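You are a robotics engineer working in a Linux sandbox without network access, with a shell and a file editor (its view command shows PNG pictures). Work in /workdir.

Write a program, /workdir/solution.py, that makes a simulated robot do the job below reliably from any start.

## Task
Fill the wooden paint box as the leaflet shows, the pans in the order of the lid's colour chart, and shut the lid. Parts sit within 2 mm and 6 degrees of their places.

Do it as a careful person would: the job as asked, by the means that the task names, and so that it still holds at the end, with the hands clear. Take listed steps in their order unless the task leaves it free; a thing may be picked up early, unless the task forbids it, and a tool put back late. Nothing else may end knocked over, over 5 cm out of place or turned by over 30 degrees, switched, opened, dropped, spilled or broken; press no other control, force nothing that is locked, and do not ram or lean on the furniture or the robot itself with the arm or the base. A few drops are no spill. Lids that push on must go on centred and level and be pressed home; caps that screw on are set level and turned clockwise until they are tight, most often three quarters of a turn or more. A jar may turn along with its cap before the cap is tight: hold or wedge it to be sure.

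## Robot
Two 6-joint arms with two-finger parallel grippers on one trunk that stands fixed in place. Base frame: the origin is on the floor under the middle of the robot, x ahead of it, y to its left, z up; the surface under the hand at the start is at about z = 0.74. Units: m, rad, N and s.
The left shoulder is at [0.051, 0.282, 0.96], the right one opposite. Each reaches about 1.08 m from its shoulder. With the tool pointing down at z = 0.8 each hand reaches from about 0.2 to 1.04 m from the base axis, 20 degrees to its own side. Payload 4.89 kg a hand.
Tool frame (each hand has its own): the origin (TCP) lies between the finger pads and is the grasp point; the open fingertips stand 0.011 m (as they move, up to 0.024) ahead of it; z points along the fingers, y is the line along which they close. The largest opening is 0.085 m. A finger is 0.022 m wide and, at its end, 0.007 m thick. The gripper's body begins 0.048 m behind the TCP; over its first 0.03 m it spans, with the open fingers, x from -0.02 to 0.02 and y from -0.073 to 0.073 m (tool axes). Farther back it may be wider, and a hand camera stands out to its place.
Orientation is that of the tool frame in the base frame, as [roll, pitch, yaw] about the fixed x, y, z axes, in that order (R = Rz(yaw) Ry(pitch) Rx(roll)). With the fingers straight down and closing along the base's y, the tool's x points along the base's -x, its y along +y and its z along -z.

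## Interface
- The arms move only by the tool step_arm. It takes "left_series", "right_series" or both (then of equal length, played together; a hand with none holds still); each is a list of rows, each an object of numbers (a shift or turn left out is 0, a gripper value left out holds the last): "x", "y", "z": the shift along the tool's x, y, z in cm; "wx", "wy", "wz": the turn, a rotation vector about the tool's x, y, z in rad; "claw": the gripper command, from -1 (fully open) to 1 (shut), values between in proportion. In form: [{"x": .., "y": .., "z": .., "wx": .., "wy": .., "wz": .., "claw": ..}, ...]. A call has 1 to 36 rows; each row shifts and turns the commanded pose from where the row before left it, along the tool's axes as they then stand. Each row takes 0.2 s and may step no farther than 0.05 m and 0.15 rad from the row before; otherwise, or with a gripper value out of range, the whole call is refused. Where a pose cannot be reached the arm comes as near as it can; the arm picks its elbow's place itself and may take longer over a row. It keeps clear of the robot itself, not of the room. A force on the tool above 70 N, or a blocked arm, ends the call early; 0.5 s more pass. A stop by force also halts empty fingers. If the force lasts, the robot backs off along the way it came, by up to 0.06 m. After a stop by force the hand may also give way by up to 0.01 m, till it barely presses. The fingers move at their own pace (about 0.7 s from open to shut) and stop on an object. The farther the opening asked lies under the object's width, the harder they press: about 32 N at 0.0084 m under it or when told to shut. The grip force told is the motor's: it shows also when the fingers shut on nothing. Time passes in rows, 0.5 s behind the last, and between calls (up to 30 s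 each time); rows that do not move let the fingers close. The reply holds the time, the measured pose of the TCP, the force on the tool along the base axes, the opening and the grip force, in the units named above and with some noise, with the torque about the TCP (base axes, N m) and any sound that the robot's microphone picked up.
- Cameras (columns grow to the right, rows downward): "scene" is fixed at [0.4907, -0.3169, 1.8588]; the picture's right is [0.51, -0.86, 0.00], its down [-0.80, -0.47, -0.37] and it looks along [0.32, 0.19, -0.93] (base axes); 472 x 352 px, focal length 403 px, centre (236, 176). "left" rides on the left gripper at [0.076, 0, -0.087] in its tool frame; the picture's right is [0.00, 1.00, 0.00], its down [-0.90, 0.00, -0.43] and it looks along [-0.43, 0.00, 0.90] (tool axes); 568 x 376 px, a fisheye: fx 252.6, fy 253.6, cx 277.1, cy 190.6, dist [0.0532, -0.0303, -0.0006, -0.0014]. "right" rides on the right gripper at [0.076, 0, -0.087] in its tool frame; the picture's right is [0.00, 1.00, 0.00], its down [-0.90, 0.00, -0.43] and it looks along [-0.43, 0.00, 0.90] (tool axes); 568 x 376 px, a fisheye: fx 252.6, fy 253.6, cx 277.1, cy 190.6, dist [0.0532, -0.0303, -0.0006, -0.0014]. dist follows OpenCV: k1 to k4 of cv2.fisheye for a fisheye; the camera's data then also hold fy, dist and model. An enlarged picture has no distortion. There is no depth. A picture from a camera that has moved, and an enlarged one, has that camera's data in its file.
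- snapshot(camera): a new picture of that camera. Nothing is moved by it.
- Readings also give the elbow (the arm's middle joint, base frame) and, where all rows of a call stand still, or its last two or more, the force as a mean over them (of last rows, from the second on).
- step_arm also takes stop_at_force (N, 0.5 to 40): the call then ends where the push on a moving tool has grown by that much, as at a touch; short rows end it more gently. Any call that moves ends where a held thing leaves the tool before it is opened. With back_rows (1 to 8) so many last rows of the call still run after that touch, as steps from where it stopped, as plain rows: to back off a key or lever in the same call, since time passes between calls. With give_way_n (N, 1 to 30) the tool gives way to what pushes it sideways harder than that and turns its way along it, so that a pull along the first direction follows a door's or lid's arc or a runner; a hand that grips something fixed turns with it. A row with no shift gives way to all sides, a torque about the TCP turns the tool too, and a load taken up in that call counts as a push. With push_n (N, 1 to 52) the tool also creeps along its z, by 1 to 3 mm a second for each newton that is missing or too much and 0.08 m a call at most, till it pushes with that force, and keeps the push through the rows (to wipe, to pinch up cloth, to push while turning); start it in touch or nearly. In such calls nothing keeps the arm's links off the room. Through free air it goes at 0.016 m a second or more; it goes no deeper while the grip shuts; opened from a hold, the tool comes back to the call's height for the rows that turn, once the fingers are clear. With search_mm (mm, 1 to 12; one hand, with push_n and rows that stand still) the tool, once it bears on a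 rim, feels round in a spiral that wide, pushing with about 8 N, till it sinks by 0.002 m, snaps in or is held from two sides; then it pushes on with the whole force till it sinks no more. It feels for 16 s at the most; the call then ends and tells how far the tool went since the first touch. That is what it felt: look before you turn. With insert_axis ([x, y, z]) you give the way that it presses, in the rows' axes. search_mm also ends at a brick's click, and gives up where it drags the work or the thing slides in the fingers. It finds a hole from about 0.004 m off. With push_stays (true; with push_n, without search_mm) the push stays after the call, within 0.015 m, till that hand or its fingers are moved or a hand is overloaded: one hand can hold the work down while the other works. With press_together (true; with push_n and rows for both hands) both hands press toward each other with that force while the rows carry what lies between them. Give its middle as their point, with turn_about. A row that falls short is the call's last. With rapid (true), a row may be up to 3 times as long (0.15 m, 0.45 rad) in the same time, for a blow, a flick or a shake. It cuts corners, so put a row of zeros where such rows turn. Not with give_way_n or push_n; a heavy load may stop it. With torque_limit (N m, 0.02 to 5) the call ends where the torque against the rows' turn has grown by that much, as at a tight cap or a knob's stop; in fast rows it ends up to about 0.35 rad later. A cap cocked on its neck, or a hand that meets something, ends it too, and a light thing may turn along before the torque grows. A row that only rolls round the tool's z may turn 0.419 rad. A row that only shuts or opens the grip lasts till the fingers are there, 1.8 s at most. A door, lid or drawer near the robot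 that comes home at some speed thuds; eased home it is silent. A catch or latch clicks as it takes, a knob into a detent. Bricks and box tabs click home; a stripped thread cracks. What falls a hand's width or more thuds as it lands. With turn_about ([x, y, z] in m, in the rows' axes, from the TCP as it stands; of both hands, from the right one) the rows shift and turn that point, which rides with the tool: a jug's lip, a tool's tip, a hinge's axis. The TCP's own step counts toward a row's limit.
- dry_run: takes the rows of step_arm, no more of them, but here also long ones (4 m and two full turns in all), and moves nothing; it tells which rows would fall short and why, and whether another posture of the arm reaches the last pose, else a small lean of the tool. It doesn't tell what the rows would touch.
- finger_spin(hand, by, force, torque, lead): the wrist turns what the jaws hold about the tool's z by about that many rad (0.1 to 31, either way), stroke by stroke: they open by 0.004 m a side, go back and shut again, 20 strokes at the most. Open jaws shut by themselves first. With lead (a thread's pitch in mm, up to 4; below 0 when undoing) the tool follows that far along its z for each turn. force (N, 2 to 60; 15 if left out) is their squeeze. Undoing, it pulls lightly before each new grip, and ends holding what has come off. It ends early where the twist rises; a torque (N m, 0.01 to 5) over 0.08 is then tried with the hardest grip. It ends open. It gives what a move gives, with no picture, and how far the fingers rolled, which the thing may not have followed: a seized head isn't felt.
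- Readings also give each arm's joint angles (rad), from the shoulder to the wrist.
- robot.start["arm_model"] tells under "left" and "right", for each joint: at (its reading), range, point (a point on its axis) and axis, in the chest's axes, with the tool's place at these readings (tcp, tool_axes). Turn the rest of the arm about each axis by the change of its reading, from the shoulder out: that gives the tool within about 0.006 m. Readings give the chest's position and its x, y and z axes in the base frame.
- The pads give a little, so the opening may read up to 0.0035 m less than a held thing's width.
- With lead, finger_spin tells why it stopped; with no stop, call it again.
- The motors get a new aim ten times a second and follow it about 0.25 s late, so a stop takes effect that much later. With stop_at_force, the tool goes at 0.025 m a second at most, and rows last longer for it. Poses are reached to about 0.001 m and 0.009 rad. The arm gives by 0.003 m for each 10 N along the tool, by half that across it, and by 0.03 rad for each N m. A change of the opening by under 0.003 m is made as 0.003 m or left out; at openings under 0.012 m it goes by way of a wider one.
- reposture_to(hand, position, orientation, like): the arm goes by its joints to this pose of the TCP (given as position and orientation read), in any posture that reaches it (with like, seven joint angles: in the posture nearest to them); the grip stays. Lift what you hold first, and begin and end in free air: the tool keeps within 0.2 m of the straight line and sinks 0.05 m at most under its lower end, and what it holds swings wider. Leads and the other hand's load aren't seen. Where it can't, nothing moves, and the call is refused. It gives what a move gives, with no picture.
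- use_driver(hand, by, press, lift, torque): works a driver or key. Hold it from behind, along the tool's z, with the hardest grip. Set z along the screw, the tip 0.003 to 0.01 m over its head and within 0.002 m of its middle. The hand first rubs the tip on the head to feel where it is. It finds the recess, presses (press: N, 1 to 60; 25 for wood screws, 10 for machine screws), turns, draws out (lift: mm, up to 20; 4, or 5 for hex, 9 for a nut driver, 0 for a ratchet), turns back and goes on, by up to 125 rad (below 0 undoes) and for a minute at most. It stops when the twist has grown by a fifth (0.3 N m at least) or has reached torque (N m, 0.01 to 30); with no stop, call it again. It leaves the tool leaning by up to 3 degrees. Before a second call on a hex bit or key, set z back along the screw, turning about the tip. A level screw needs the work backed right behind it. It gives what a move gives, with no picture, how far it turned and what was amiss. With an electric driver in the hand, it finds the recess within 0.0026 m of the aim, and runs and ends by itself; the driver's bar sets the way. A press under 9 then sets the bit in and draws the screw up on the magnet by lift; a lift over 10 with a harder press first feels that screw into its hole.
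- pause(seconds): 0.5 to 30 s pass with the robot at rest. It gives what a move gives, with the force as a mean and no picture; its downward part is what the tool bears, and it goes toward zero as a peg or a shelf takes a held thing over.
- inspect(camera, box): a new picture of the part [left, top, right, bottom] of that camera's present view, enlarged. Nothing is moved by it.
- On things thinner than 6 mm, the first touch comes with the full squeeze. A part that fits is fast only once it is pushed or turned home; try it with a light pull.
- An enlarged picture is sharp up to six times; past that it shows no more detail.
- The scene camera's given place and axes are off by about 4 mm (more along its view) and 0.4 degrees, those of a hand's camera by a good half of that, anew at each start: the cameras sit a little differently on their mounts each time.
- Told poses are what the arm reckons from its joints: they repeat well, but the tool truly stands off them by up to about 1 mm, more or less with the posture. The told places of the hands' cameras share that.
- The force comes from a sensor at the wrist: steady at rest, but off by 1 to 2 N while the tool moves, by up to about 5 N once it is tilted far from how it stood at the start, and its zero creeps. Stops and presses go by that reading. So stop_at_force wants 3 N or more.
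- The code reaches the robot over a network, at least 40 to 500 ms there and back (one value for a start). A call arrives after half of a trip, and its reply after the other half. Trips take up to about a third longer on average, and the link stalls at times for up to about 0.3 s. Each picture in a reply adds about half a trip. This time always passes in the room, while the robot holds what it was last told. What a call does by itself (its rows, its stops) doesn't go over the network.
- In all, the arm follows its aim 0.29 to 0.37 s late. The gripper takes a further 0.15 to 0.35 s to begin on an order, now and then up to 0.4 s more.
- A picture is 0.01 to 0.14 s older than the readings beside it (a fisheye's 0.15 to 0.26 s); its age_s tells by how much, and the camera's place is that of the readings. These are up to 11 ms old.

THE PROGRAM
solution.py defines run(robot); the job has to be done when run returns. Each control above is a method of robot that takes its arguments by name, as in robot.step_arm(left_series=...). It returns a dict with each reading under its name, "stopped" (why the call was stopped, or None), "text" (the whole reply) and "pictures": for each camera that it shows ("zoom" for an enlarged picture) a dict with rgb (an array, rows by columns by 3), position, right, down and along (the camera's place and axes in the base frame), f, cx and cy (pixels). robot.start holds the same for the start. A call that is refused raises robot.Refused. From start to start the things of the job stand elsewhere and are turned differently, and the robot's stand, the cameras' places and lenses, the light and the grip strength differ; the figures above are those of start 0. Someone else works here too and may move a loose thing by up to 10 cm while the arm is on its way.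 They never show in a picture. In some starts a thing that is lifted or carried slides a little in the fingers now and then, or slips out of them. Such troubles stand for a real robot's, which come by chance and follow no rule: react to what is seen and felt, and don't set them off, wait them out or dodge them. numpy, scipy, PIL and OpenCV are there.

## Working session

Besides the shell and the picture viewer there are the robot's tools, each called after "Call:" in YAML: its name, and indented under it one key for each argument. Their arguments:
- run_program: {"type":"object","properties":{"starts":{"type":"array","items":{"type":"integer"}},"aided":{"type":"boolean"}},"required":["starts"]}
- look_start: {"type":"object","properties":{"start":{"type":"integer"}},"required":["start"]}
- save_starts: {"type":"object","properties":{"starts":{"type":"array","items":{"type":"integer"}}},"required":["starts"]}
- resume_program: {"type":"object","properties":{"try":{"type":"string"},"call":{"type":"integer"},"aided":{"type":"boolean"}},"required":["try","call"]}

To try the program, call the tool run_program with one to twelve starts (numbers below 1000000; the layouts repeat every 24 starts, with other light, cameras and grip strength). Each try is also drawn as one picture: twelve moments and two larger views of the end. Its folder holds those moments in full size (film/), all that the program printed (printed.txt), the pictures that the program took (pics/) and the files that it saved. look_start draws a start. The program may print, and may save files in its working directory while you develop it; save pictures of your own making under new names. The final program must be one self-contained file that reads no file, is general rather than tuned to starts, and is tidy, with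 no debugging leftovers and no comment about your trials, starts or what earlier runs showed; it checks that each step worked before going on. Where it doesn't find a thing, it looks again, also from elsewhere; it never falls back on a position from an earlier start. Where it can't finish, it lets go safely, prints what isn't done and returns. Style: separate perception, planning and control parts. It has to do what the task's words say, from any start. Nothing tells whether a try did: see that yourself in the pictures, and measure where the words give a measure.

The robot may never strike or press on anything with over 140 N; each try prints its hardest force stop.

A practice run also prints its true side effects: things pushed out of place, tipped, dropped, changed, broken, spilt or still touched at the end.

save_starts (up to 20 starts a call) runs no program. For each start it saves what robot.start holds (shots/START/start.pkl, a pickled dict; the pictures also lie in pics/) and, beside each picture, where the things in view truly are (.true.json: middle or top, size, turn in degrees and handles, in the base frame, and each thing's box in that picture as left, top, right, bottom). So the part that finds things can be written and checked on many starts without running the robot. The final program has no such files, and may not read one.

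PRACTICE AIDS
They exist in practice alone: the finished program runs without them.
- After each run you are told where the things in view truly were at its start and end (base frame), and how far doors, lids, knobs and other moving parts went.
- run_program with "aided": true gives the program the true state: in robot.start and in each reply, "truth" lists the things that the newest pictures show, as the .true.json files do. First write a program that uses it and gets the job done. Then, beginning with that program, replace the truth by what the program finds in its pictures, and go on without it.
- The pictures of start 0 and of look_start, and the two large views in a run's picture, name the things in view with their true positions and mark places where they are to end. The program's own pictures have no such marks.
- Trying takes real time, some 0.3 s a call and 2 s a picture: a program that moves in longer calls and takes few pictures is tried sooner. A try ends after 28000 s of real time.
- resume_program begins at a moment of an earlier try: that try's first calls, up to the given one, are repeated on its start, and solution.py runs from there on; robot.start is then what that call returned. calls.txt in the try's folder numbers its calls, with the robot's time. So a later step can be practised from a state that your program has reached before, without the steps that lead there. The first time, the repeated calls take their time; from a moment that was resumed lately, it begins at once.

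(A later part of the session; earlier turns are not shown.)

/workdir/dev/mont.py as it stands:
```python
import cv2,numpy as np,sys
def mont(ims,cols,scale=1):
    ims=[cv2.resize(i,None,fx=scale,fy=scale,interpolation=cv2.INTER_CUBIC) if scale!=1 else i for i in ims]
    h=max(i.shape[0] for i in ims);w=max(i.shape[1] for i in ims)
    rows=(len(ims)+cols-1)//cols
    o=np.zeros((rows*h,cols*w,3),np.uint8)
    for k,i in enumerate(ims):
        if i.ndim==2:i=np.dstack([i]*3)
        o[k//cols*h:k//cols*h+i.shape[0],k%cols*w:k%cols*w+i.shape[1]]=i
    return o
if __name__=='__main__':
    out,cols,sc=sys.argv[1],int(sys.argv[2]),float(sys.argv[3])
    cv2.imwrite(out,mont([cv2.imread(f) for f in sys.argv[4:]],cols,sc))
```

View /tmp/m.png

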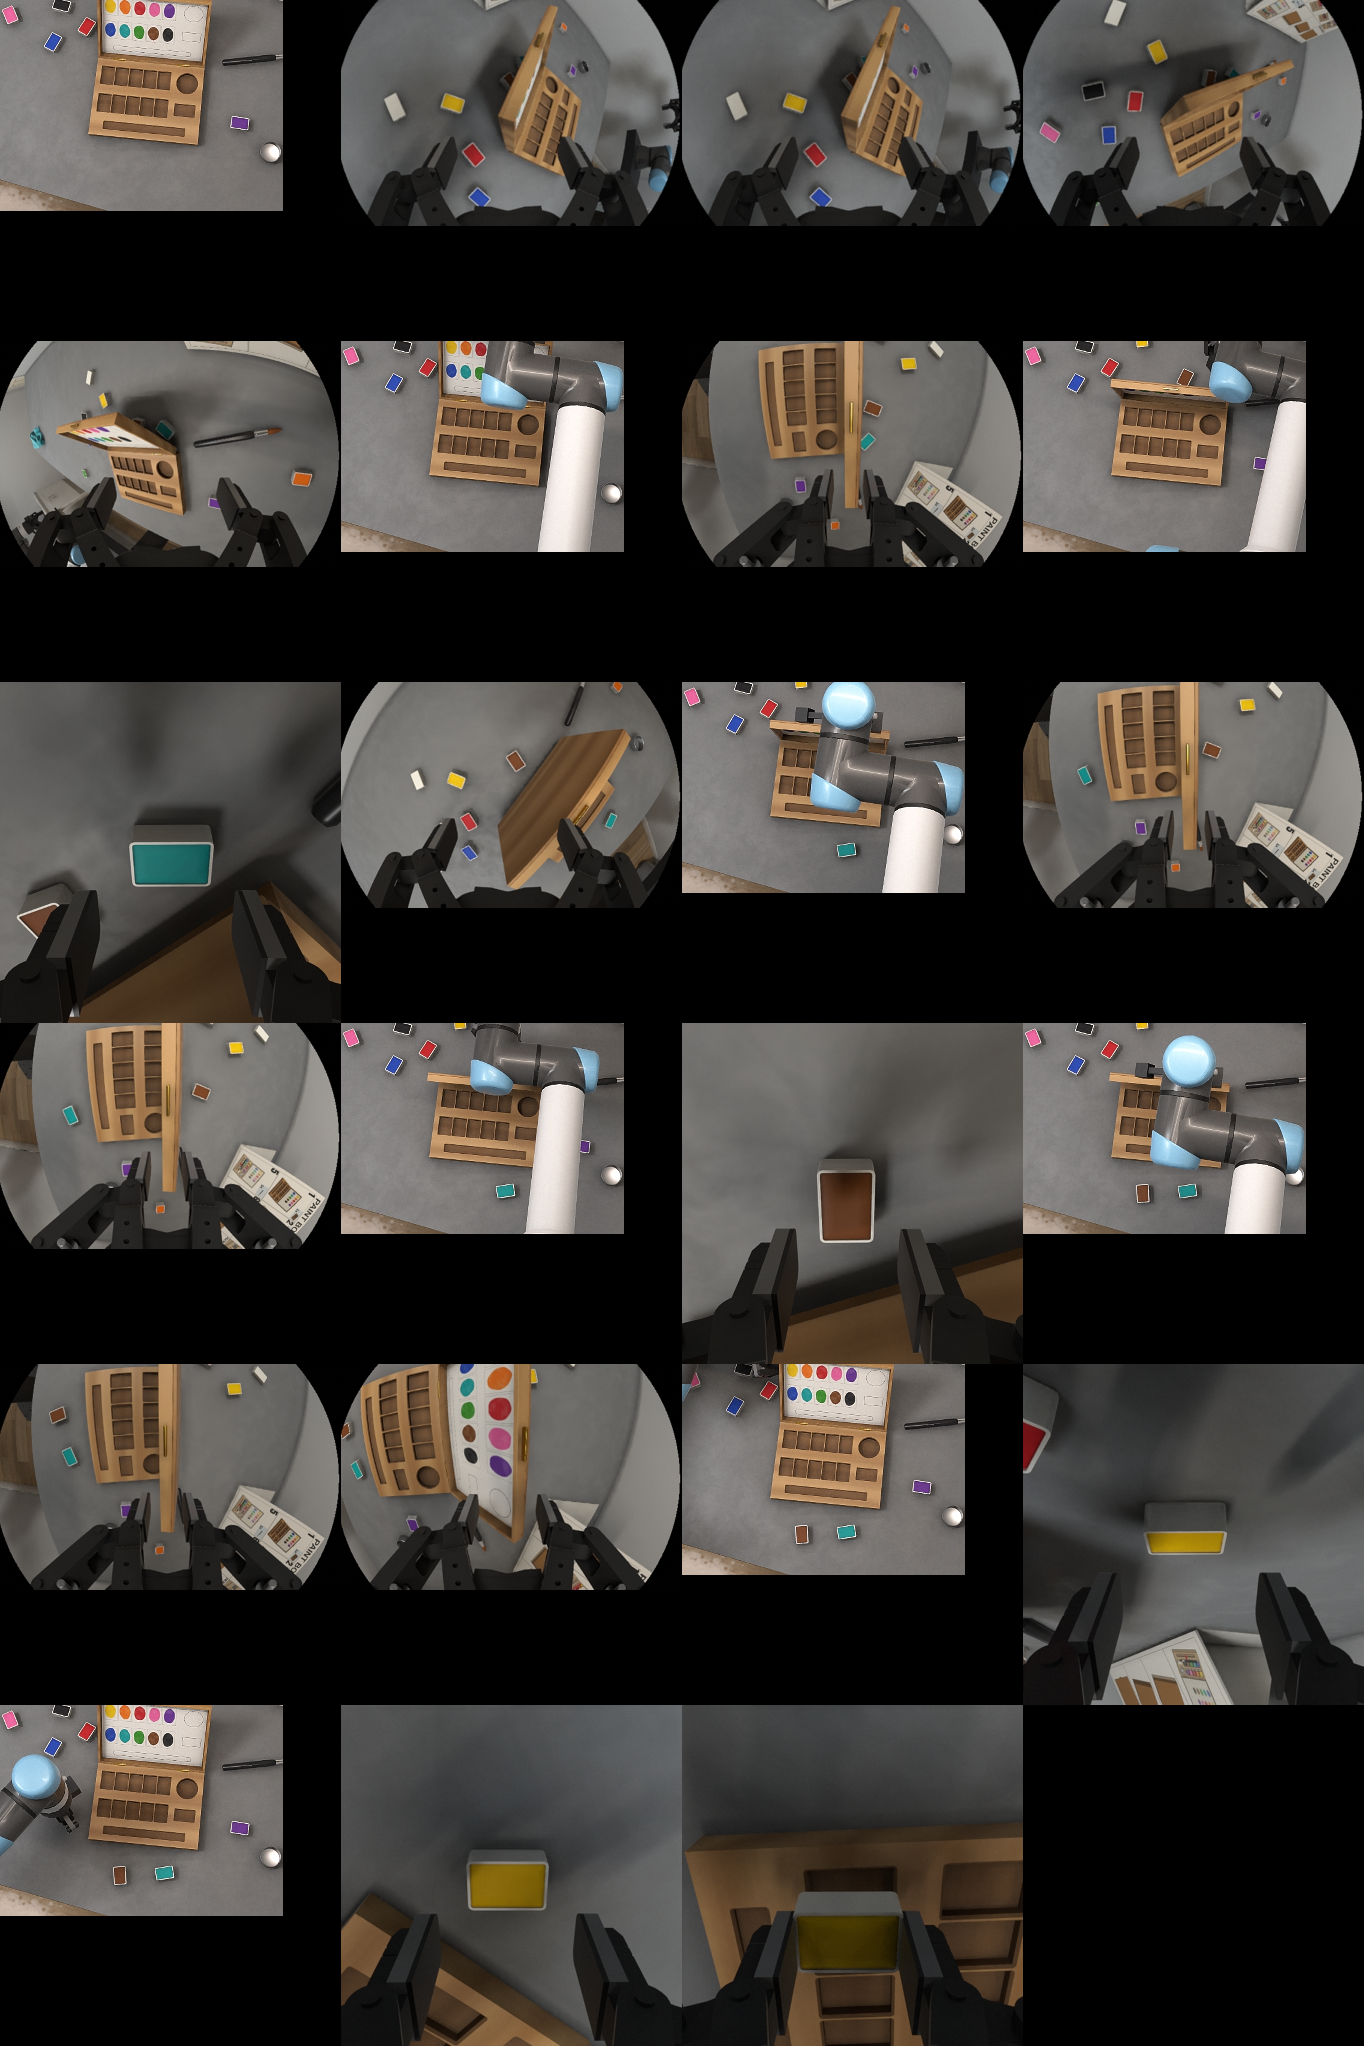

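```bash
cd /workdir; cat dev/brush_meas.py; P=runs/025_start2027/pics; python dev/mont.py /tmp/m.png 3 0.8 $P/133_zoom.png $P/140_zoom.png $P/143_zoom.png $P/146_zoom.png $P/154_zoom.png $P/160_zoom.png; cat $P/133_zoom.json; ls runs/025_start2027
```

```text
import sys,json; sys.path.insert(0,'/workdir/dev')
from rp import *
def V(f):
    p=json.load(open(f[:-3]+'json'));p['rgb']=np.array(Image.open(f).convert('RGB'));return View(p,camera_pose(p),np.ones(3))
def world(b):
    W=World(.45,1.25,-.8,shift(1.3,-.9,TABLE),b)
    W.parts=[Part(str(i),k,shift(*w,k.size[2]/2-k.well_depth),None,None,True) for i,(k,w) in enumerate([(PAN,w) for w in PAN_WELLS]+list(OTHER_WELLS.items()))]
    return W
if __name__=='__main__':
  for d in sorted(glob.glob('/workdir/runs/'+sys.argv[1])):
    A=sorted(glob.glob(d+'/pics/*.png'));F=[f for f in A if 'zoom' not in f]
    f=F[-3] if A.index(F[-2])-A.index(F[-3])<3 else F[-2]
    v=V(f);W=world(None);b=find_box([v],box_cover(LID_OPEN,W.parts),0.4)
    if b is None: print(d,'none');continue
    out=[]
    for vs in ([V(g) for g in A[A.index(f)-2:A.index(f)]],[v]):
        W.box=b
        for _ in range(4):
            n=fit_box(vs,W)
            if n is not None: W.box=n
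        p=fit_seated(vs,W,W.box,W.parts[-1]);out.append('None' if p is None else six(inverse(W.parts[-1].seat)@p))
    offs=[(length(place(inverse(q.seat)@p))/MM) for q in W.parts[:-1] for p in [fit_seated([v],W,W.box,q)] if p is not None]
    print(os.path.basename(d),*out,'others max %.1f'%max(offs))
{"position": [0.7642, 0.0087, 0.9028], "right": [0.9846, 0.1749, 0.0043], "down": [0.1558, -0.888, 0.4327], "along": [0.0795, -0.4253, -0.9016], "f": 578.9, "cx": 275.3, "cy": 285.6, "age_s": 0.2}calls.txt
film
film.png
pics
printed.txt
solution.py
```

View /tmp/m.png

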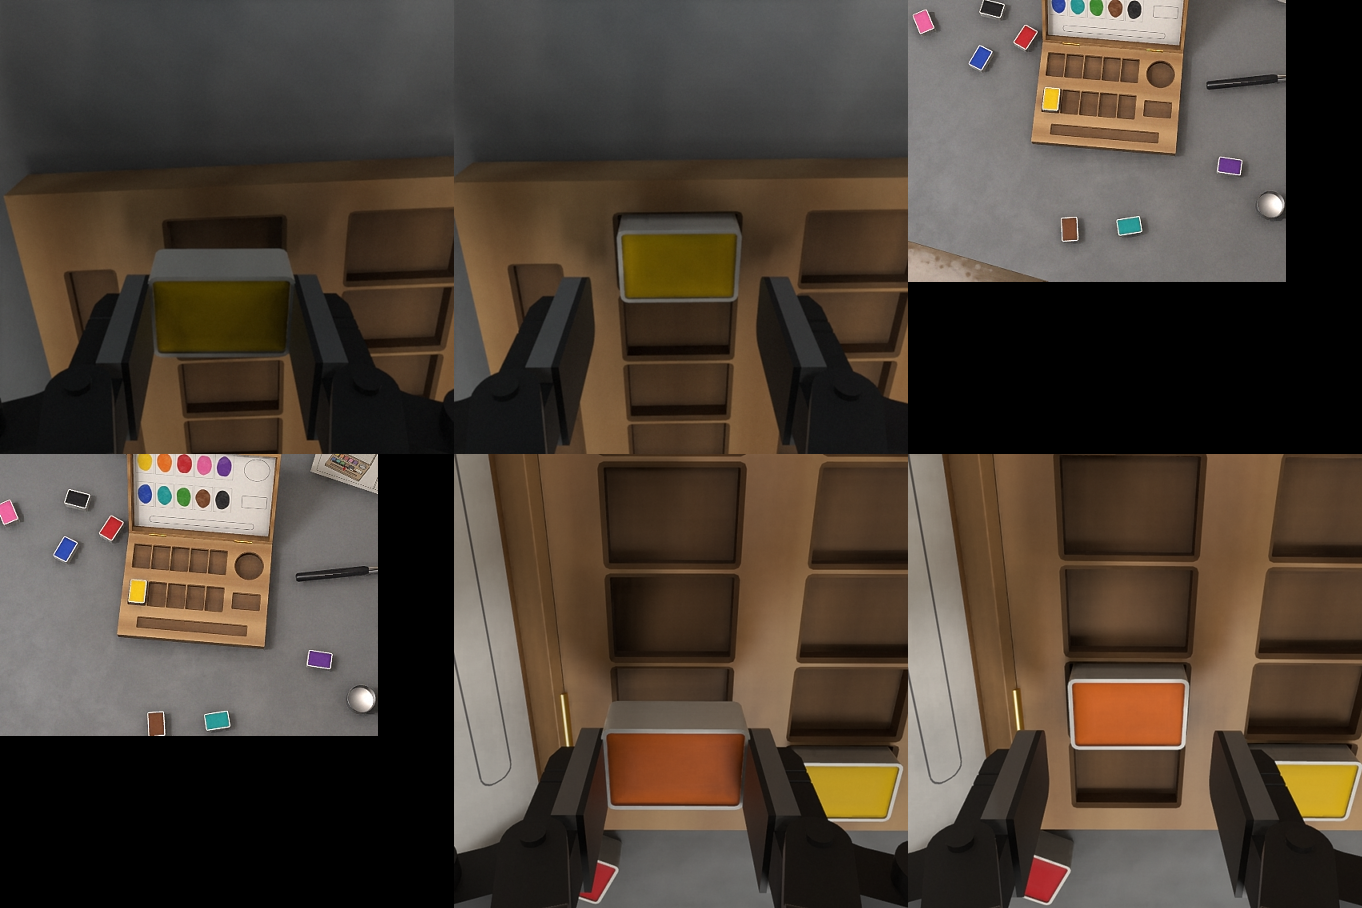

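```bash
cd /workdir; cat src/e_control.py; sed -n 315,420p src/c_perception.py
```

```text
# ----------------------------------------------------------------------------
# Control
# ----------------------------------------------------------------------------

class Setback(Exception):
    """A step didn't work out; it may be tried again."""


class Defeat(Exception):
    """The job can't be finished."""


class Arm:
    """One arm with its gripper and its camera."""

    CLOSE_UP, FINGERS = [170, 80, 390, 300], [140, 110, 420, 340]
    BOTH_ENDS = [180, 0, 380, 200], [180, 160, 380, 360]
    MOST_ROWS, MOST_SHIFT, MOST_TURN = 36, 0.045, 0.145

    def __init__(self, robot, side):
        self.robot, self.side = robot, side
        model, picture = robot.start["arm_model"][side], robot.start["pictures"][side]
        axes = Rotation.from_matrix(np.transpose(model["tool_axes"])).as_matrix()
        tool = frame(axes, robot.start[f"{side}_position"])
        self.mount = self.told_mount = inverse(tool) @ camera_pose(picture)
        self.balance = white_balance(picture)
        self.read(robot.start)
        self.path = self.tool[None]

    def read(self, reply):
        axes = Rotation.from_euler("xyz", reply[f"{self.side}_orientation"]).as_matrix()
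        self.tool = frame(axes, reply[f"{self.side}_position"])
        self.width = reply[f"{self.side}_width"]
        self.force = np.array(reply[f"{self.side}_contact_force"])

    def play(self, rows, **options):
        """Plays rows; tells why they were stopped, or None."""
        for first in range(0, len(rows), self.MOST_ROWS):
            try:
                reply = self.robot.step_arm(**{f"{self.side}_series": rows[first:first + self.MOST_ROWS]}, **options)
            except self.robot.Refused as refusal:
                raise Setback(f"a move was refused: {refusal}") from refusal
            self.read(reply)
            if "left the tool" in (reply["stopped"] or ""):
                raise Setback("a part slipped out of the fingers")
            if reply["stopped"]:
                return reply["stopped"]
        return None

    @staticmethod
    def claw(width):
        return {} if width is None else {"claw": float(np.clip(1 - 2 * width / WIDE_OPEN, -1, 1))}

    def rows(self, tools, widths, most_shift):
        """The rows that lead through the poses and then let the arm come to rest."""
        rows = []
        for start, end, width in zip([self.tool, *tools], tools, itertools.chain(widths, itertools.repeat(None))):
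            way = inverse(start) @ end
            count = int(max(length(place(way)) / most_shift, length(turn_vector(way)) / self.MOST_TURN)) + 1
            rotation = turn_vector(way) / count
            for i in range(count):
                step = np.r_[100 * apply(turn(-i * rotation), place(way) / count), rotation]
                rows.append(dict(zip(("x", "y", "z", "wx", "wy", "wz"), step.tolist()), **self.claw(width)))
        return rows + [{"x": 0.0}] * 2

    def move(self, tools, widths=(), most_shift=MOST_SHIFT):
        """Moves through free air."""
        self.path = np.array([self.tool, *tools])
        stopped = self.play(self.rows(tools, widths, most_shift))
        if stopped:
            raise Setback(f"the {self.side} arm was stopped: {stopped}")

    def feel(self, tools, force, widths=(), most_shift=5 * MM):
        """Moves slowly until it meets this force; tells whether it did."""
        self.path = np.array([self.tool, *tools])
        return bool(self.play(self.rows(tools, widths, most_shift), stop_at_force=force))

    def wiggle_down(self):
        """Feels round for the hole on whose rim the held part bears, and pushes it in."""
        self.play([{"x": 0.0}] * 3, push_n=10, search_mm=3, insert_axis=(-self.tool[2, :3]).tolist())

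    def shortly_before(self):
        """Where the tool was when what stopped it happened: the arm runs on for about two rows."""
        nearest = np.abs(self.path - self.tool).sum(axis=(1, 2)).argmin()
        return place(self.path[max(nearest - 2, 0)])

    def grip(self, width):
        self.play([self.claw(width)])

    def look(self, box=None):
        if box is None:
            picture = self.robot.snapshot(camera=self.side)["pictures"][self.side]
        else:
            picture = self.robot.inspect(camera=self.side, box=box)["pictures"]["zoom"]
        self.tool = frame((camera_pose(picture) @ inverse(self.told_mount))[:3, :3], place(self.tool))
        hand = [block.grown(0.7 * MM).moved(self.tool) for block in hand_blocks(self.width)[:-1]]
        return View(picture, self.tool @ self.mount, self.balance, self.tool, hand)

    def look_at(self, kind):
        """Enlarged views that take in a part of this kind at the fingertips."""
        return [self.look(box) for box in (self.BOTH_ENDS if kind is BRUSH else [self.CLOSE_UP])]

    def calibrate(self):
        """Finds how the camera sits on its mount, unless that is known by now."""
        if self.mount is self.told_mount:
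            mount = calibrated_mount(self.look(self.FINGERS), self.width)
            self.mount = self.mount if mount is None else mount


class Overhead:
    """The fixed camera above the table."""

    def __init__(self, robot):
        picture = robot.start["pictures"]["scene"]
        self.robot, self.balance = robot, white_balance(picture)
        self.whole = View(picture, camera_pose(picture), self.balance)

    def look_at(self, points):
        """An enlarged view of these points; the whole view if they lie outside of it."""
        pixels = np.clip(self.whole.project(points), 0, self.whole.size).astype(int)
        box = np.r_[pixels.min(axis=0), pixels.max(axis=0)].tolist()
        try:
            picture = self.robot.inspect(camera="scene", box=box)["pictures"]["zoom"]
        except self.robot.Refused:
            picture = self.robot.snapshot(camera="scene")["pictures"]["scene"]
        return View(picture, camera_pose(picture), self.balance)


class Rig:
    """Both arms; one works while the other is parked."""

    def __init__(self, robot):
        self.arms = {side: Arm(robot, side) for side in SIDES}
        self.arm = self.arms["left"]

    def tools(self):
        return {side: arm.tool for side, arm in self.arms.items()}

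    def glide(self, side, goal):
        """Moves an arm straight to a pose, high above everything."""
        self.arm = self.arms[side]
        self.arm.move(between(stance(side, self.arm.tool), stance(side, goal), 0.04, 0.14), [WIDE_OPEN])

    def go(self, world, side, goal, width, load=None):
        """Moves an arm to a pose by a clear way; empty fingers open or shut to the width meanwhile."""
        if side != self.arm.side:
            self.park(world)
            self.arm = self.arms[side]
        route = Space(world, side).route(self.arm.tool, goal, width, load)
        if route is None:
            raise Setback(f"the {side} arm has no clear way")
        self.arm.move(route, [] if load else [width])
        return self.arm

    def go_to_any(self, world, choices, width):
        """Moves an arm to the first of the choices that it has a way to; None if there is none."""
        for side, tool in itertools.islice(choices, 5):
            if Space(world, side).route(self.arms[side].tool, tool, width) is not None:
                return self.go(world, side, tool, width)
        return None

    def park(self, world):
        if length(place(self.arm.tool) - place(parked(self.arm.side))) > 0.02:
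            self.go(world, self.arm.side, parked(self.arm.side), self.arm.width)
    def __init__(self, view, plane, radius, cell, blockers=()):
        self.plane, self.cell = plane, cell
        count = cv2.getOptimalDFTSize(int(2 * radius / cell))
        steps = (np.arange(count) - count / 2) * cell
        self.points = apply(plane, steps[:, None, None] * X + steps[None, :, None] * Y)
        coarse = view.sees(self.points[1::3, 1::3], blockers).astype(np.float32)
        self.seen = cv2.resize(coarse, (count, count)) > 0.9
        blur = 0.4 * cell / view.pixel_size(place(plane)) + 0.01
        stack = cv2.GaussianBlur(np.dstack(list(view.channels.values())), (0, 0), blur)
        self.channels = dict(zip(view.channels, cv2.split(view.sample(stack, self.points))))

    def directions(self, channel, signed):
        """The way to the darker side at each cell as a complex number, near 1 long on an edge."""
        smooth = cv2.GaussianBlur(self.channels[channel], (0, 0), 0.7)
        along_x, along_y = np.gradient(smooth)
        slope = -(along_x + 1j * along_y)
        faint = 0.025 * (cv2.blur(self.channels["light"], (15, 15)) + 20)
        ways = slope / np.hypot(np.abs(slope), faint) * self.seen
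        return ways if signed else ways * slope / (np.abs(slope) + 1e-6)

    def scores(self, group, angles):
        """For each angle, how many of the edges' points match around each cell."""
        signed = group.form == "step"
        spectrum = fft.fft2(self.directions(group.channel, signed).astype(np.complex64))
        spots, ways = (column[:, 0] + 1j * column[:, 1] for column in (group.points / self.cell, group.darker))
        for spin in np.exp(1j * angles):
            stencil, cells = np.zeros(self.seen.shape, np.complex64), np.round(spots * spin)
            np.add.at(stencil, (cells.real.astype(int), cells.imag.astype(int)), (ways * spin) ** (1 if signed else 2))
            yield fft.ifft2(spectrum * fft.fft2(stencil).conj()).real

    def matches(self, groups, period, least, most):
        """The scores and poses of the edges' best matches on the plane, at most so many."""
        radii = length(np.vstack([group.points[:, :2] for group in groups])) / self.cell
        angles = np.linspace(0, period, max(1, round(period * radii.max() / 2.5)), endpoint=False)
        best, best_angle = np.zeros((2, *self.seen.shape), np.float32)
        for angle, *scores in zip(angles, *(self.scores(group, angles) for group in groups)):
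            score = sum(scores) / len(radii)
            best_angle[score > best] = angle
            best = np.maximum(best, score)
        rows, columns = np.nonzero((best >= cv2.dilate(best, np.ones((9, 9)))) & (best > least))
        cells = sorted(zip(rows, columns), key=lambda cell: -best[cell])[:most]
        return [(best[cell], frame(self.plane[:3, :3], self.points[cell]) @ turn(best_angle[cell] * Z))
                for cell in cells]


def patch(half_x, half_y, z=0.0):
    return np.array([(x, y, z) for x in np.linspace(-half_x, half_x, 5) for y in np.linspace(-half_y, half_y, 5)])


def footprint(view, height):
    """The level plane at this height, centred where the view shows the most of it."""
    aside = (view.size / 2 - view.centre) / view.focal if view.tool is None else (0, -0.4)
    ahead = view.pose[:3, :3] @ unit(np.r_[aside, 1])
    x, y, _ = view.eye + ahead * (height - view.eye[2]) / min(ahead[2], -0.3)
    return shift(x, y, height)


# --- The room and the box ---

def calibrated_mount(view, width):
    """The camera's true pose in the tool's frame, from where the fingertips show; None if they don't."""
    slack = free_slack(4 * MM, 0.1 * DEG)
    found = fit([view.without_hand()], lambda eye: finger_outline(width), view.tool, slack, 7 * MM)
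    return inverse(found.pose) @ view.pose if found.support > 0.75 else None


def table_edge(views, normal, candidates, stretch):
    """Of the candidate positions along the normal, that of the straight border of the table."""
    points = TABLE * Z + candidates[:, None, None] * normal + np.linspace(*stretch, 40)[:, None] * (X + Y - normal)
    total, count = np.zeros(len(candidates)), np.full(len(candidates), 15.0)
    for view in views:
        before, after = (view.sample(view.channels["white"], points + s * 0.008 * normal) for s in (-1, 1))
        seen = view.sees(points)
        total += (np.tanh((after - before) / 12) * seen).sum(axis=1)
        count += seen.sum(axis=1)
    return candidates[np.abs(total / count).argmax()]


def table_borders(views):
    """The x of the table's front edge and of the wall behind it, and the y of the wall to its right."""
    return (table_edge(views, X, np.arange(0.3, 0.6, 0.004), (-0.4, 0.4)),
            table_edge(views, X, np.arange(1.1, 1.4, 0.004), (0.0, 0.5)),
            table_edge(views, Y, np.arange(-1.0, -0.6, 0.004), (0.5, 0.9)))


def find_leaflet(views):
    """The pose at which the sheet's border stands out best in all the views; None if it doesn't."""
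    group, = leaflet_outline(None)
    points, darker = group.points[::4], group.darker[::4]

    def best_of(xs, ys, angles, gap):
        origins = np.array([(x, y, TABLE) for x in xs for y in ys])
        choices = []
        for angle in angles:
            spin = turn(angle * Z)
            border = origins[:, None] + apply(spin, points)
            total, count = 0, 20
            for view in views:
                inner, outer = (view.sample(view.channels["light"], border + s * gap * apply(spin, darker))
                                for s in (-1, 1))
                seen = view.frames(border) & (np.minimum(inner, outer) > 45)
                total += (np.tanh((inner - outer) / 25) * seen).sum(axis=1)
                count += seen.sum(axis=1)
            best = (total / count).argmax()
            choices.append(((total / count)[best], *origins[best, :2], angle))
        return max(choices)
```

```bash
cd /workdir; cat dev/build.sh; cat dev/fake_tail.py; echo ------; cat dev/special_tail.py; echo -----; cat dev/debug_tail.py 2>/dev/null; cat dev/rp.py; cat dev/ed.py
```

```text
#!/bin/bash
cd /workdir
python3 - "$1" "$2" <<'P'
import glob,sys
s="\n\n\n".join(open(f).read().strip("\n") for f in sorted(glob.glob('src/*.py')))+"\n"
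if sys.argv[1] in('debug','drop','special'): s+=open('dev/debug_tail.py').read()
if sys.argv[1]=='drop': s+=f"DROP_RATE={sys.argv[2]}\n"+open('dev/drop_tail.py').read()
if sys.argv[1]=='special': s+=open('dev/special_tail.py').read()
open('solution.py','w').write(s); compile(s,'solution.py','exec'); print(s.count("\n"),'lines')
P

# ---- makes the program believe that the box stood elsewhere at the survey ----
_survey = Job.survey
def _survey_fake(job):
    _survey(job)
    W, rng = job.world, np.random.default_rng()
    for _ in range(500):
        a, r, w = rng.uniform(0, 2 * np.pi), rng.uniform(0.03, 0.1), rng.uniform(-.3, .3)
        d = shift(r * np.cos(a), r * np.sin(a)) @ turn(w * Z)
        B = BOX.moved(W.box @ d)
        if all(B.distance(b.corners()).min() > 0.003 for b in W.part_blocks()) and place(W.box @ d)[0] < 0.9: break
    _print("fake", _six(d))
    box, seen = job.last_overview
    W.box = W.box @ d
    job.last_overview = W.box, (None if seen is None else seen @ d)
    return True
Job.survey = _survey_fake
------

# ---- puts parts in awkward places on purpose, to practise the recovery ----
_RNG = np.random.default_rng()
_SPECIAL = {"brush": [shift(-.014, -.093, -.004), shift(.02, -.042, .009), shift(.0, -.1, .018) @ turn(50 * DEG * Z), shift(-0.02, 0.0, .018) @ turn(25 * DEG * Z)],
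            "red pan": [shift(0.0, 0.072, 0.01) @ turn(np.pi / 2 * Z)], "blue pan": [shift(0.02, -0.099, 0.0) @ turn(np.pi / 2 * Z)]}
_FAKE = set()
_put_in = Job.put_in
Job.put_in = lambda job, part: part.name not in ("green pan", "brown pan", "black pan", "brush") or _put_in(job, part)
Job.TRIES = 50
_seat = Job.seat
def _seat_special(job, part, seat):
    W, arm = job.world, job.rig.arm
    if _SPECIAL.get(part.name):
        target = W.box @ _SPECIAL[part.name].pop(0)
        if part.kind is not BRUSH: target = nearest_alike(part.kind, target, W.box @ seat @ turn(0.1 * Z))
        job.carry(shift(z=0.015) @ target)
        arm.feel([target @ job.held.grasp.tool], 5)
        job.release(None)
        job.lose(part, place(target))
        _T["truth"].clear()
        arm.robot.snapshot(camera=arm.side)
        t = [t for n, t in _T["truth"].items() if n.endswith(part.name)]
        _say("DROP", part.name, "to", t and (np.round(apply(inverse(W.box), t[0]["centre"]) / MM), "abs", t[0]["centre"], "yaw", t[0].get("yaw"), "tilt", t[0]["tilt"]))
        raise Setback("dropped")
    if part.name in _FAKE:
        _FAKE.remove(part.name)
        a = _RNG.uniform(np.pi, 2 * np.pi); r = _RNG.uniform(0.02, 0.1); w = _RNG.uniform(-.3, .3)
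        _say("PRINT fake", round(r * np.cos(a), 3), round(r * np.sin(a), 3), round(w, 2))
        W.box = W.box @ shift(r * np.cos(a), r * np.sin(a)) @ turn(w * Z)
    if part.kind is BRUSH:
        job.carry(W.box @ seat)
        raise Defeat("test")
    return _seat(job, part, seat)
Job.seat = _seat_special
-----


# ======== debug harness (development builds only) ========
import pickle as _pickle, time as _time, traceback as _tb
_LOG, _T = [], {"t": 0.0, "truth": {}}
_LINES = []
def _say(*a):
    _LINES.append(f"[{len(_LOG)} {_T['t']:.0f}s] " + " ".join(str(x) for x in a))
    if _T.get("echo"): _print(_LINES[-1])
_print = print
def print(*a):
    if "Giving up" in str(a) and "abort" not in str(a): a = (*a, _tb.format_exc()[-700:])
    _say("PRINT", *a)
    if not _T.get("echo") and "dropped" not in str(a): _print(f"[{len(_LOG)}]", *a)
def _six(p):
    return "(%s | %s)" % (" ".join(f"{v:.1f}" for v in place(p) / MM), " ".join(f"{v:.1f}" for v in turn_vector(p) / DEG))
class _Recorder:
    def __init__(self, robot):
        self._r, self.start, self.Refused = robot, robot.start, robot.Refused
        self._keep("start", {}, robot.start)
    def _keep(self, name, args, reply):
        r = dict(reply)
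        r["pictures"] = {c: {k: v for k, v in p.items() if k != "rgb"} for c, p in (reply.get("pictures") or {}).items()}
        _LOG.append((name, args, r))
        _T["t"] = reply.get("t", _T["t"])
        for t in reply.get("truth") or []:
            _T["truth"][t["name"]] = t
        if reply.get("stopped"): _say("STOP", reply["stopped"][11:70])
        for l in (reply.get("text") or "").split("\n"):
            if l.startswith("heard"): _say(l)
    def __getattr__(self, name):
        def call(**args):
            reply = getattr(self._r, name)(**args)
            self._keep(name, args, reply)
            if _T["t"] > 2500 or _T.get("search") and len(_LOG) > _T["search"] + 40: raise RuntimeError("debug abort")
            return reply
        return call
_FITS = []
_fit = fit
def fit(*a, **k):
    r = _fit(*a, **k); _FITS.append((a, r)); del _FITS[:-60]; return r
def _trace(owner, name, show):
    old = owner[name] if isinstance(owner, dict) else getattr(owner, name)
    def new(*a, **k):
        del _FITS[:]
        r = old(*a, **k)
        _say(name, show(r, *a))
        if _T.get("hook"): _T["hook"](name, a, r)
        return r
    owner.__setitem__(name, new) if isinstance(owner, dict) else setattr(owner, name, new)
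def _before(owner, name, show):
    old = getattr(owner, name)
    def new(*a, **k):
        _say(name.upper(), show(*a))
        return old(*a, **k)
    setattr(owner, name, new)
def _sup(): return "sup " + " ".join(f"{r.support:.2f}" for _, r in _FITS[:2]) + (f" max {max(r.support for _, r in _FITS):.2f}" if len(_FITS) > 2 else "")
def _xy(p): return f"{place(p)[0]/MM:.1f},{place(p)[1]/MM:.1f},{place(p)[2]/MM:.1f}@{heading(p)/DEG:.1f}"
_G = globals()
_trace(_G, "calibrated_mount", lambda r, v, w: _sup() + (" None" if r is None else _six(inverse(inverse(v.tool) @ v.pose) @ r)))
_trace(_G, "find_box", lambda r, *a: r is not None and _xy(r))
_trace(_G, "read_chart", lambda r, *a: "usual" if r == list(PAINTS) else r)
_trace(_G, "fit_box", lambda r, v, w, *a: _sup() + (" None" if r is None else " " + _six(inverse(w.box) @ r) + " " + _xy(r)))
_trace(_G, "fit_held", lambda r, v, k, g: _sup() + (" None" if r is None else " " + _six(inverse(g) @ r)))
def _true(p):
    T = _T["truth"]; t = [t for n, t in T.items() if n.endswith(p.name)]; b = T.get("wooden paint box")
    if not t or not b: return ""
    return " true " + str(np.round((apply(inverse(shift(*b["centre"][:2], BOX_TOP) @ turn(heading(_T["box"]) * Z)), t[0]["centre"]) - place(p.seat)) / MM, 1))
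_trace(_G, "fit_seated", lambda r, v, w, b, p: _T.update(box=b) or f"{p.name} {r is not None} " + _sup() + " " + _six(inverse(b @ p.seat) @ _FITS[0][1].pose) + _true(p))
_trace(_G, "lid_angle", lambda r, *a: f"{r and r/DEG} " + _sup())
_trace(_G, "distinct", lambda r, *a: "; ".join(f"{s.name} {_xy(s.pose)} q{s.quality:.0f}" for s in r))
_before(Job, "pick", lambda j, p, t: f"{p.name} {t.side} tilt {np.arccos(-t.grasp.tool[2,2])/DEG:.0f} w{t.grasp.width/MM:.0f} o{t.grasp.opening/MM:.0f} {'right' if t.grasp.righting else 'fetch' if t.spot is not None else ''}")
_before(Job, "release", lambda j, p: p is not None and f"off {_six(inverse(p @ j.held[1].tool) @ j.rig.arm.tool)} w {j.rig.arm.width/MM:.1f} F {j.rig.arm.force}")
_before(Job, "lead_lid", lambda j, g: f"{j.world.lid/DEG:.0f} -> {g/DEG:.0f}")
_before(Job, "search", lambda j, p: _T.update(search=len(_LOG)) or f"{p.name} {p.last_seen.round(3)}")
_trace(Job, "search", lambda r, j, p: _T.update(search=0) or _xy(p.pose))
_trace(_G, "find_fallen", lambda r, *a: (_sup() if _FITS else "") + (" None" if r is None else f" {np.array(r.kind.size)/MM} q{r.quality:.2f} {_xy(r.pose)} tilt {np.arccos(min(r.pose[2,2],1))/DEG:.0f}"))
_trace(Arm, "wiggle_down", lambda r, a: " / ".join(l for l in _LOG[-1][2]["text"].split("\n") if not l.startswith(("left_", "right_", "chest", "t:", "left j", "right j"))))
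_run = run
def run(robot):
    t = _time.process_time()
    try:
        _run(_Recorder(robot))
    except Exception:
        print(_tb.format_exc()[-25 if 'debug abort' in _tb.format_exc() else -700:])
    finally:
        if not _T.get("echo"):
            _pickle.dump(_LOG, open("log.pkl", "wb"))
            open("trace.txt", "w").write("\n".join(_LINES) + "\n")
        _print(f"cpu {_time.process_time() - t:.0f}s sim {_T['t']:.0f}s calls {len(_LOG)}")
_before(Job, "drag_out", lambda j, p: f"{p.name} PRINT")
_before(Job, "search_box", lambda j: "PRINT")
"""Offline helpers: load a run's views, replay a run."""
import pickle,glob,os,sys,time
from PIL import Image
for _f in sorted(glob.glob('/workdir/src/*.py')): exec(compile(open(_f).read(),_f,'exec'))
np.set_printoptions(precision=3,suppress=True,linewidth=200)
sys.path.insert(0,'/workdir/dev');from mont import mont
def load(run):
    run=glob.glob(f'/workdir/runs/{run}')[0]
    L=pickle.load(open(run+'/log.pkl','rb'));F=sorted(f for f in glob.glob(run+'/pics/*.png') if '/000_' not in f);k=0
    for n,a,r in L:
        for c,p in r['pictures'].items():
            if n=='start': p['file']=f'{run}/pics/000_{c}.png'
            else: p['file']=F[k] if k<len(F) else None;k+=1
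    return L
def filled(r):
    return dict(r,pictures={c:dict(p,rgb=np.array(Image.open(p['file']).convert('RGB'))) for c,p in r['pictures'].items()})
class Fake:
    Refused=ValueError
    def __init__(s,L): s.L=L;s.i=1;s.start=filled(L[0][2])
    def __getattr__(s,name):
        def call(**k):
            n,a,r=s.L[s.i];s.i+=1
            assert n==name and set(a)==set(k),('diverged',s.i,n,name,list(a),list(k))
            return filled(r)
        return call
class Run:
    def __init__(s,name):
        s.L=load(name);s.f=Fake(s.L);s.arms={h:Arm(s.f,h) for h in SIDES};s.trace=open(glob.glob(f'/workdir/runs/{name}')[0]+'/trace.txt').read().split('\n')
        for i,(n,a,r) in enumerate(s.L):
            if n=='inspect' and a['box']==Arm.FINGERS: s.prep(i+1).calibrate()
    def prep(s,n):
        a=s.L[n-1][1];arm=s.arms[a['camera']]
        arm.read([r for m,_,r in s.L[:n] if m in('step_arm','start')][-1]);s.f.i=n-1;return arm
    def view(s,n): return s.prep(n).look(s.L[n-1][1].get('box'))
    def pics(s,a=0,b=9999): return [i+1 for i,(n,_,_) in enumerate(s.L) if n in('inspect','snapshot') and a<=i+1<=b]
    def world(s,n):
        import re
        box=None;seated=set()
        for l in s.trace:
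            m=re.match(r'\[(\d+) ',l)
            if not m or int(m[1])>n: continue
            q=re.search(r'(?:find_box|fit_box).* (\S+),(\S+),(\S+)@(\S+)$',l)
            if q: box=shift(*(float(q[i])*MM for i in(1,2,3)))@turn(float(q[4])*DEG*Z)
            q=re.search(r'(?:sits_well|fit_seated) (.*) True',l)
            if q: seated.add(q[1])
        W=World(.45,1.25,-.8,shift(1.3,-.9,TABLE),box)
        for nm,k,w in [(c+' pan',PAN,w) for c,w in zip(PAINTS,PAN_WELLS)]+[(k.name,k,w) for k,w in OTHER_WELLS.items()]:
            W.parts.append(Part(nm,k,shift(*w,k.size[2]/2-k.well_depth),None,None,nm in seated))
        return W
def six(p): return "(%s | %s)" % (" ".join(f"{v:.1f}" for v in place(p) / MM), " ".join(f"{v:.1f}" for v in turn_vector(p) / DEG))
def draw(v,items=(),scale=1,crop=None,gain=1,blockers=()):
    im=cv2.resize(np.clip(v.rgb*gain,0,255).astype(np.uint8)[...,::-1],None,fx=scale,fy=scale,interpolation=cv2.INTER_CUBIC)
    for outline,pose in items:
        tol=max(.45*MM,1.4*v.pixel_size(place(pose)))
        for g in outline(apply(inverse(pose),v.eye)):
            P,A,O=find_edges(v,pose,g,1.5*tol,blockers)
            for p,o in zip(v.project(apply(pose,P)),O):
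                cv2.circle(im,tuple(np.round((p+.5)*scale-.5).astype(int).tolist()),1,(0,255,0) if abs(o)<tol else (0,0,255),-1)
    if crop is not None:
        c=(v.project(crop[0])*scale).astype(int);w,h=crop[1:];x=max(0,min(c[0]-w//2,im.shape[1]-w));y=max(0,min(c[1]-h//2,im.shape[0]-h));im=im[y:y+h,x:x+w]
    return im
def show(ims,cols=3): cv2.imwrite('/workdir/view/m.png',mont(ims,cols))
class Ed:
    def __init__(s,p): s.p='/workdir/'+p; s.s=open(s.p).read()
    def __enter__(s): return s
    def __exit__(s,t,*a):
        if t is None: open(s.p,'w').write(s.s)
    def rep(s,a,b,n=1):
        assert s.s.count(a)>=1 and (n==0 or s.s.count(a)==n),(s.s.count(a),a)
        s.s=s.s.replace(a,b)
    def span(s,a,b,new):
        i=s.s.index(a); j=s.s.index(b,i+1) if b else len(s.s)
        s.s=s.s[:i]+new+s.s[j:]
```

```bash
cd /workdir; cat src/b_shapes.py
```

```text
# ----------------------------------------------------------------------------
# The shapes of things
# ----------------------------------------------------------------------------

TABLE = 0.74
SIDES = {"left": 1, "right": -1}
DOWN = np.diag([-1.0, 1.0, -1.0, 1.0])
WIDE_OPEN = 0.085

# A part's frame lies at its middle. In its well it has the axes of the box, and
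# the fingers hold it across its y. The period is the turn that leaves it the same.
Kind = namedtuple("Kind", "name size well_depth grip_depth period righted", defaults=[None])
PAN = Kind("pan", (26 * MM, 38 * MM, 16 * MM), 7 * MM, 8 * MM, np.pi)
WAX = Kind("wax block", (42 * MM, 24 * MM, 14 * MM), 5 * MM, 8 * MM, np.pi)
CUP = Kind("water cup", (44 * MM, 44 * MM, 22 * MM), 12 * MM, 9 * MM, 0.0)
BRUSH = Kind("brush", (170 * MM, 14 * MM, 14 * MM), 4 * MM, 11 * MM, 2 * np.pi)
KINDS = (PAN, WAX, CUP, BRUSH)


def tipped(kind, *axes):
    """A part that has tipped over counts as a kind of its own, which is righted by turning its x up."""
    return kind._replace(size=tuple(kind.size[axis] for axis in axes), period=np.pi, righted=kind)


def righted_frame(kind):
    """The frame that a tipped part has once it is righted, within the one that it has now."""
    return turn(np.pi / 2 * Y) @ turn(np.pi / 2 * Z * (kind.size[1] != kind.righted.size[1]))


TIPPED = {PAN: [tipped(PAN, 2, 1, 0), tipped(PAN, 2, 0, 1), tipped(tipped(PAN, 2, 1, 0), 2, 1, 0)],
          WAX: [tipped(WAX, 2, 0, 1), tipped(WAX, 2, 1, 0)], CUP: [], BRUSH: []}

PAINTS = {
    "yellow": (235, 185, 25), "orange": (230, 115, 35), "red": (195, 38, 42),
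    "pink": (230, 100, 155), "purple": (100, 48, 145), "blue": (35, 65, 170),
    "teal": (30, 155, 150), "green": (65, 145, 48), "brown": (115, 68, 40),
    "black": (34, 34, 36),
}

# The box's frame lies at the middle of its top face, with y toward the hinge.
BOX = Block.spanning((-0.1175, 0.1175), (-0.085, 0.085), (-0.022, 0))
BOX_TOP = TABLE + 0.022
LID = Block.spanning((-0.1175, 0.1175), (-0.085, 0.085), (0, 0.0165))
LID_OPEN, LID_UPRIGHT, LID_FORWARD, LID_SINKING = 125 * DEG, 82 * DEG, 74 * DEG, 50 * DEG
CHART_DEPTH = 0.0125
PAN_WELLS = [((-92 + 31 * i) * MM, y) for y in (48 * MM, -14 * MM) for i in range(5)]
OTHER_WELLS = {WAX: (83 * MM, -14 * MM), CUP: (83 * MM, 46 * MM), BRUSH: (0.0, -62 * MM)}

# The leaflet's frame lies on the table, at the middle of the sheet's lower edge,
# with x toward its back.
SHEET_WIDTH, SHEET_HEIGHT, SHEET_SLOPE, LEAFLET_DEPTH = 0.42, 0.297, 62 * DEG, 0.2


def lid_pose(box, angle):
    hinge = BOX.half[1]
    return box @ shift(y=hinge) @ turn(-angle * X) @ shift(y=-hinge)


def box_cover(lid, parts=()):
    """What may hide the top of the box, in its frame."""
    return [LID.moved(lid_pose(np.eye(4), lid))] + [part_block(part.kind, part.seat) for part in parts if part.seated]


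def stands_elsewhere(box, before):
    return length(BOX.moved(box).corners() - BOX.moved(before).corners()).max() > 8 * MM


def leaflet_blocks(leaflet):
    across = (-SHEET_WIDTH / 2, SHEET_WIDTH / 2)
    sheet = Block.spanning((0, SHEET_HEIGHT), across, (-0.06, 0)).moved(turn(-SHEET_SLOPE * Y))
    stand = Block.spanning((0.08, LEAFLET_DEPTH), across, (0, 0.14))
    return [sheet.moved(leaflet), stand.moved(leaflet)]


def part_block(kind, pose):
    return Block(pose, np.array(kind.size) / 2)


def nearest_alike(kind, pose, like):
    """Of the poses in which a part looks the same, the one that is turned most like another."""
    angle = heading(inverse(pose) @ like)
    return pose @ turn((angle - wrap(angle, kind.period) if kind.period else angle) * Z)


def lies_flat(kind, pose):
    """Tells whether a part at this pose stands level on the table."""
    return abs(place(pose)[2] - TABLE - kind.size[2] / 2) < 4 * MM and pose[2, 2] > np.cos(8 * DEG)


def is_level(pose):
    return pose[2, 2] > np.cos(0.5 * DEG)


def settled(kind, pose):
    """The pose set on the table or on the box, if a part stands nearly so at it."""
    drops = place(pose)[2] - kind.size[2] / 2 - np.array([TABLE, BOX_TOP])
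    return shift(z=-drops[np.abs(drops) < 3 * MM].sum()) @ pose if is_level(pose) else pose


def tip_reach(width):
    """How far the fingertips stand ahead of the TCP at this opening."""
    return np.sqrt(0.0571 ** 2 - (width / 2 - 0.0055) ** 2) - 0.0325


def hand_blocks(width):
    """The gripper at this opening, in the tool's frame; the last block is its camera."""
    def span(*ends):
        return Block.spanning(*np.array(ends) * MM)

    def link(start, end, half_width):
        start, end = np.r_[0, start] * MM, np.r_[0, end] * MM
        along = unit(end - start)
        axes = np.column_stack([X, along, np.cross(X, along)])
        half = np.array([half_width * MM, length(end - start) / 2 + 4 * MM, 6.5 * MM])
        return Block(frame(axes, (start + end) / 2), half)

    gap, tip = width / 2 / MM, tip_reach(width) / MM
    knuckle_y, knuckle_z = min(56 + 0.3 * gap, 65), -63 - 0.5 * gap
    blocks = []
    for s in (-1, 1):
        blocks += [
            span((-7.5, 7.5), (s * gap, s * (gap + 6.5)), (tip - 4, tip)),
            span((-11, 11), (s * gap, s * (gap + 6.5)), (tip - 37.5, tip - 3.5)),
            span((-7.5, 7.5), (s * (gap + 6.5), s * (gap + 13)), (tip - 37.5, tip - 6)),
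            link((s * (gap + 6), tip - 44), (s * (gap + 25), tip - 50), 15),
            link((s * (gap + 25), tip - 50), (s * knuckle_y, knuckle_z), 14),
            link((s * (gap + 7), tip - 44), (s * 13, -78), 19.5),
        ]
    body = span((-35, 35), (-15, 15), (-150, -101))
    return blocks + [body.moved(turn(Z * angle * DEG)) for angle in (0, 45, 90, 135)] + [
        span((-15, 15), (-20, 20), (-70, -48)),
        span((-15, 15), (-41, 41), (-101, -70)),
        span((-55, -30), (-20, 20), (-120, -82)),
        Block(shift(0.081, 0, -0.099) @ turn(-25.5 * DEG * Y), np.full(3, 0.017)),
    ]


@dataclass(eq=False)
class Part:
    """seat: its pose in the box's frame; misses: the arms and tool poses with which taking it has failed."""
    name: str
    kind: Kind
    seat: np.ndarray
    last_seen: np.ndarray
    pose: np.ndarray = None
    seated: bool = False
    misses: list = field(default_factory=list)

    def ways_to_lie(self):
        """Its kind when it stands upright, and those when it has tipped over."""
        upright = next(kind for kind in KINDS if kind.name == self.kind.name)
        return [upright] + TIPPED[upright]

    def sits(self, pose, tolerance):
        """Tells whether a pose in the box's frame, if there is one, is as good as the part's seat."""
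        if pose is None or self.kind.righted:
            return False
        off = inverse(self.seat) @ nearest_alike(self.kind, pose, self.seat)
        return length(place(off) / [1, 1, 1.5]) < tolerance and length(turn_vector(off)) < 5 * DEG


@dataclass
class World:
    """What is known of the room. A loose part that has not been found has no pose."""
    front: float
    back: float
    right: float
    leaflet: np.ndarray
    box: np.ndarray
    lid: float = LID_OPEN
    parts: list = field(default_factory=list)

    def lid_block(self):
        return LID.moved(lid_pose(self.box, self.lid))

    def tall_blocks(self):
        return [self.lid_block()] + leaflet_blocks(self.leaflet)

    def part_blocks(self, without=None):
        return [part_block(part.kind, self.box @ part.seat if part.seated else part.pose)
                for part in self.parts
                if (without is None or part.name != without.name) and (part.seated or part.pose is not None)]

    def blockers(self):
        """What may hide a part that lies on the table."""
        return self.tall_blocks() + [BOX.moved(shift(z=MM) @ self.box)]

    def note(self, sightings):
        """Takes over where the loose parts show, unless a sighting is likely a mistake.

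        A part is never moved far from where it is known to be, and a pan on its face looks like the wax block.
        """
        loose = {part.name: part for part in self.parts if not part.seated}
        for sighting in sightings:
            part, spot = loose.get(sighting.name), place(sighting.pose)
            if part is None or part.pose is not None and (part.kind is WAX or length(place(part.pose) - spot) > 0.11):
                continue
            for other in loose.values():
                if other.pose is not None and length(place(other.pose) - spot) < 0.015:
                    other.pose = None
            part.kind, part.pose, part.last_seen = sighting.kind, sighting.pose, spot
```

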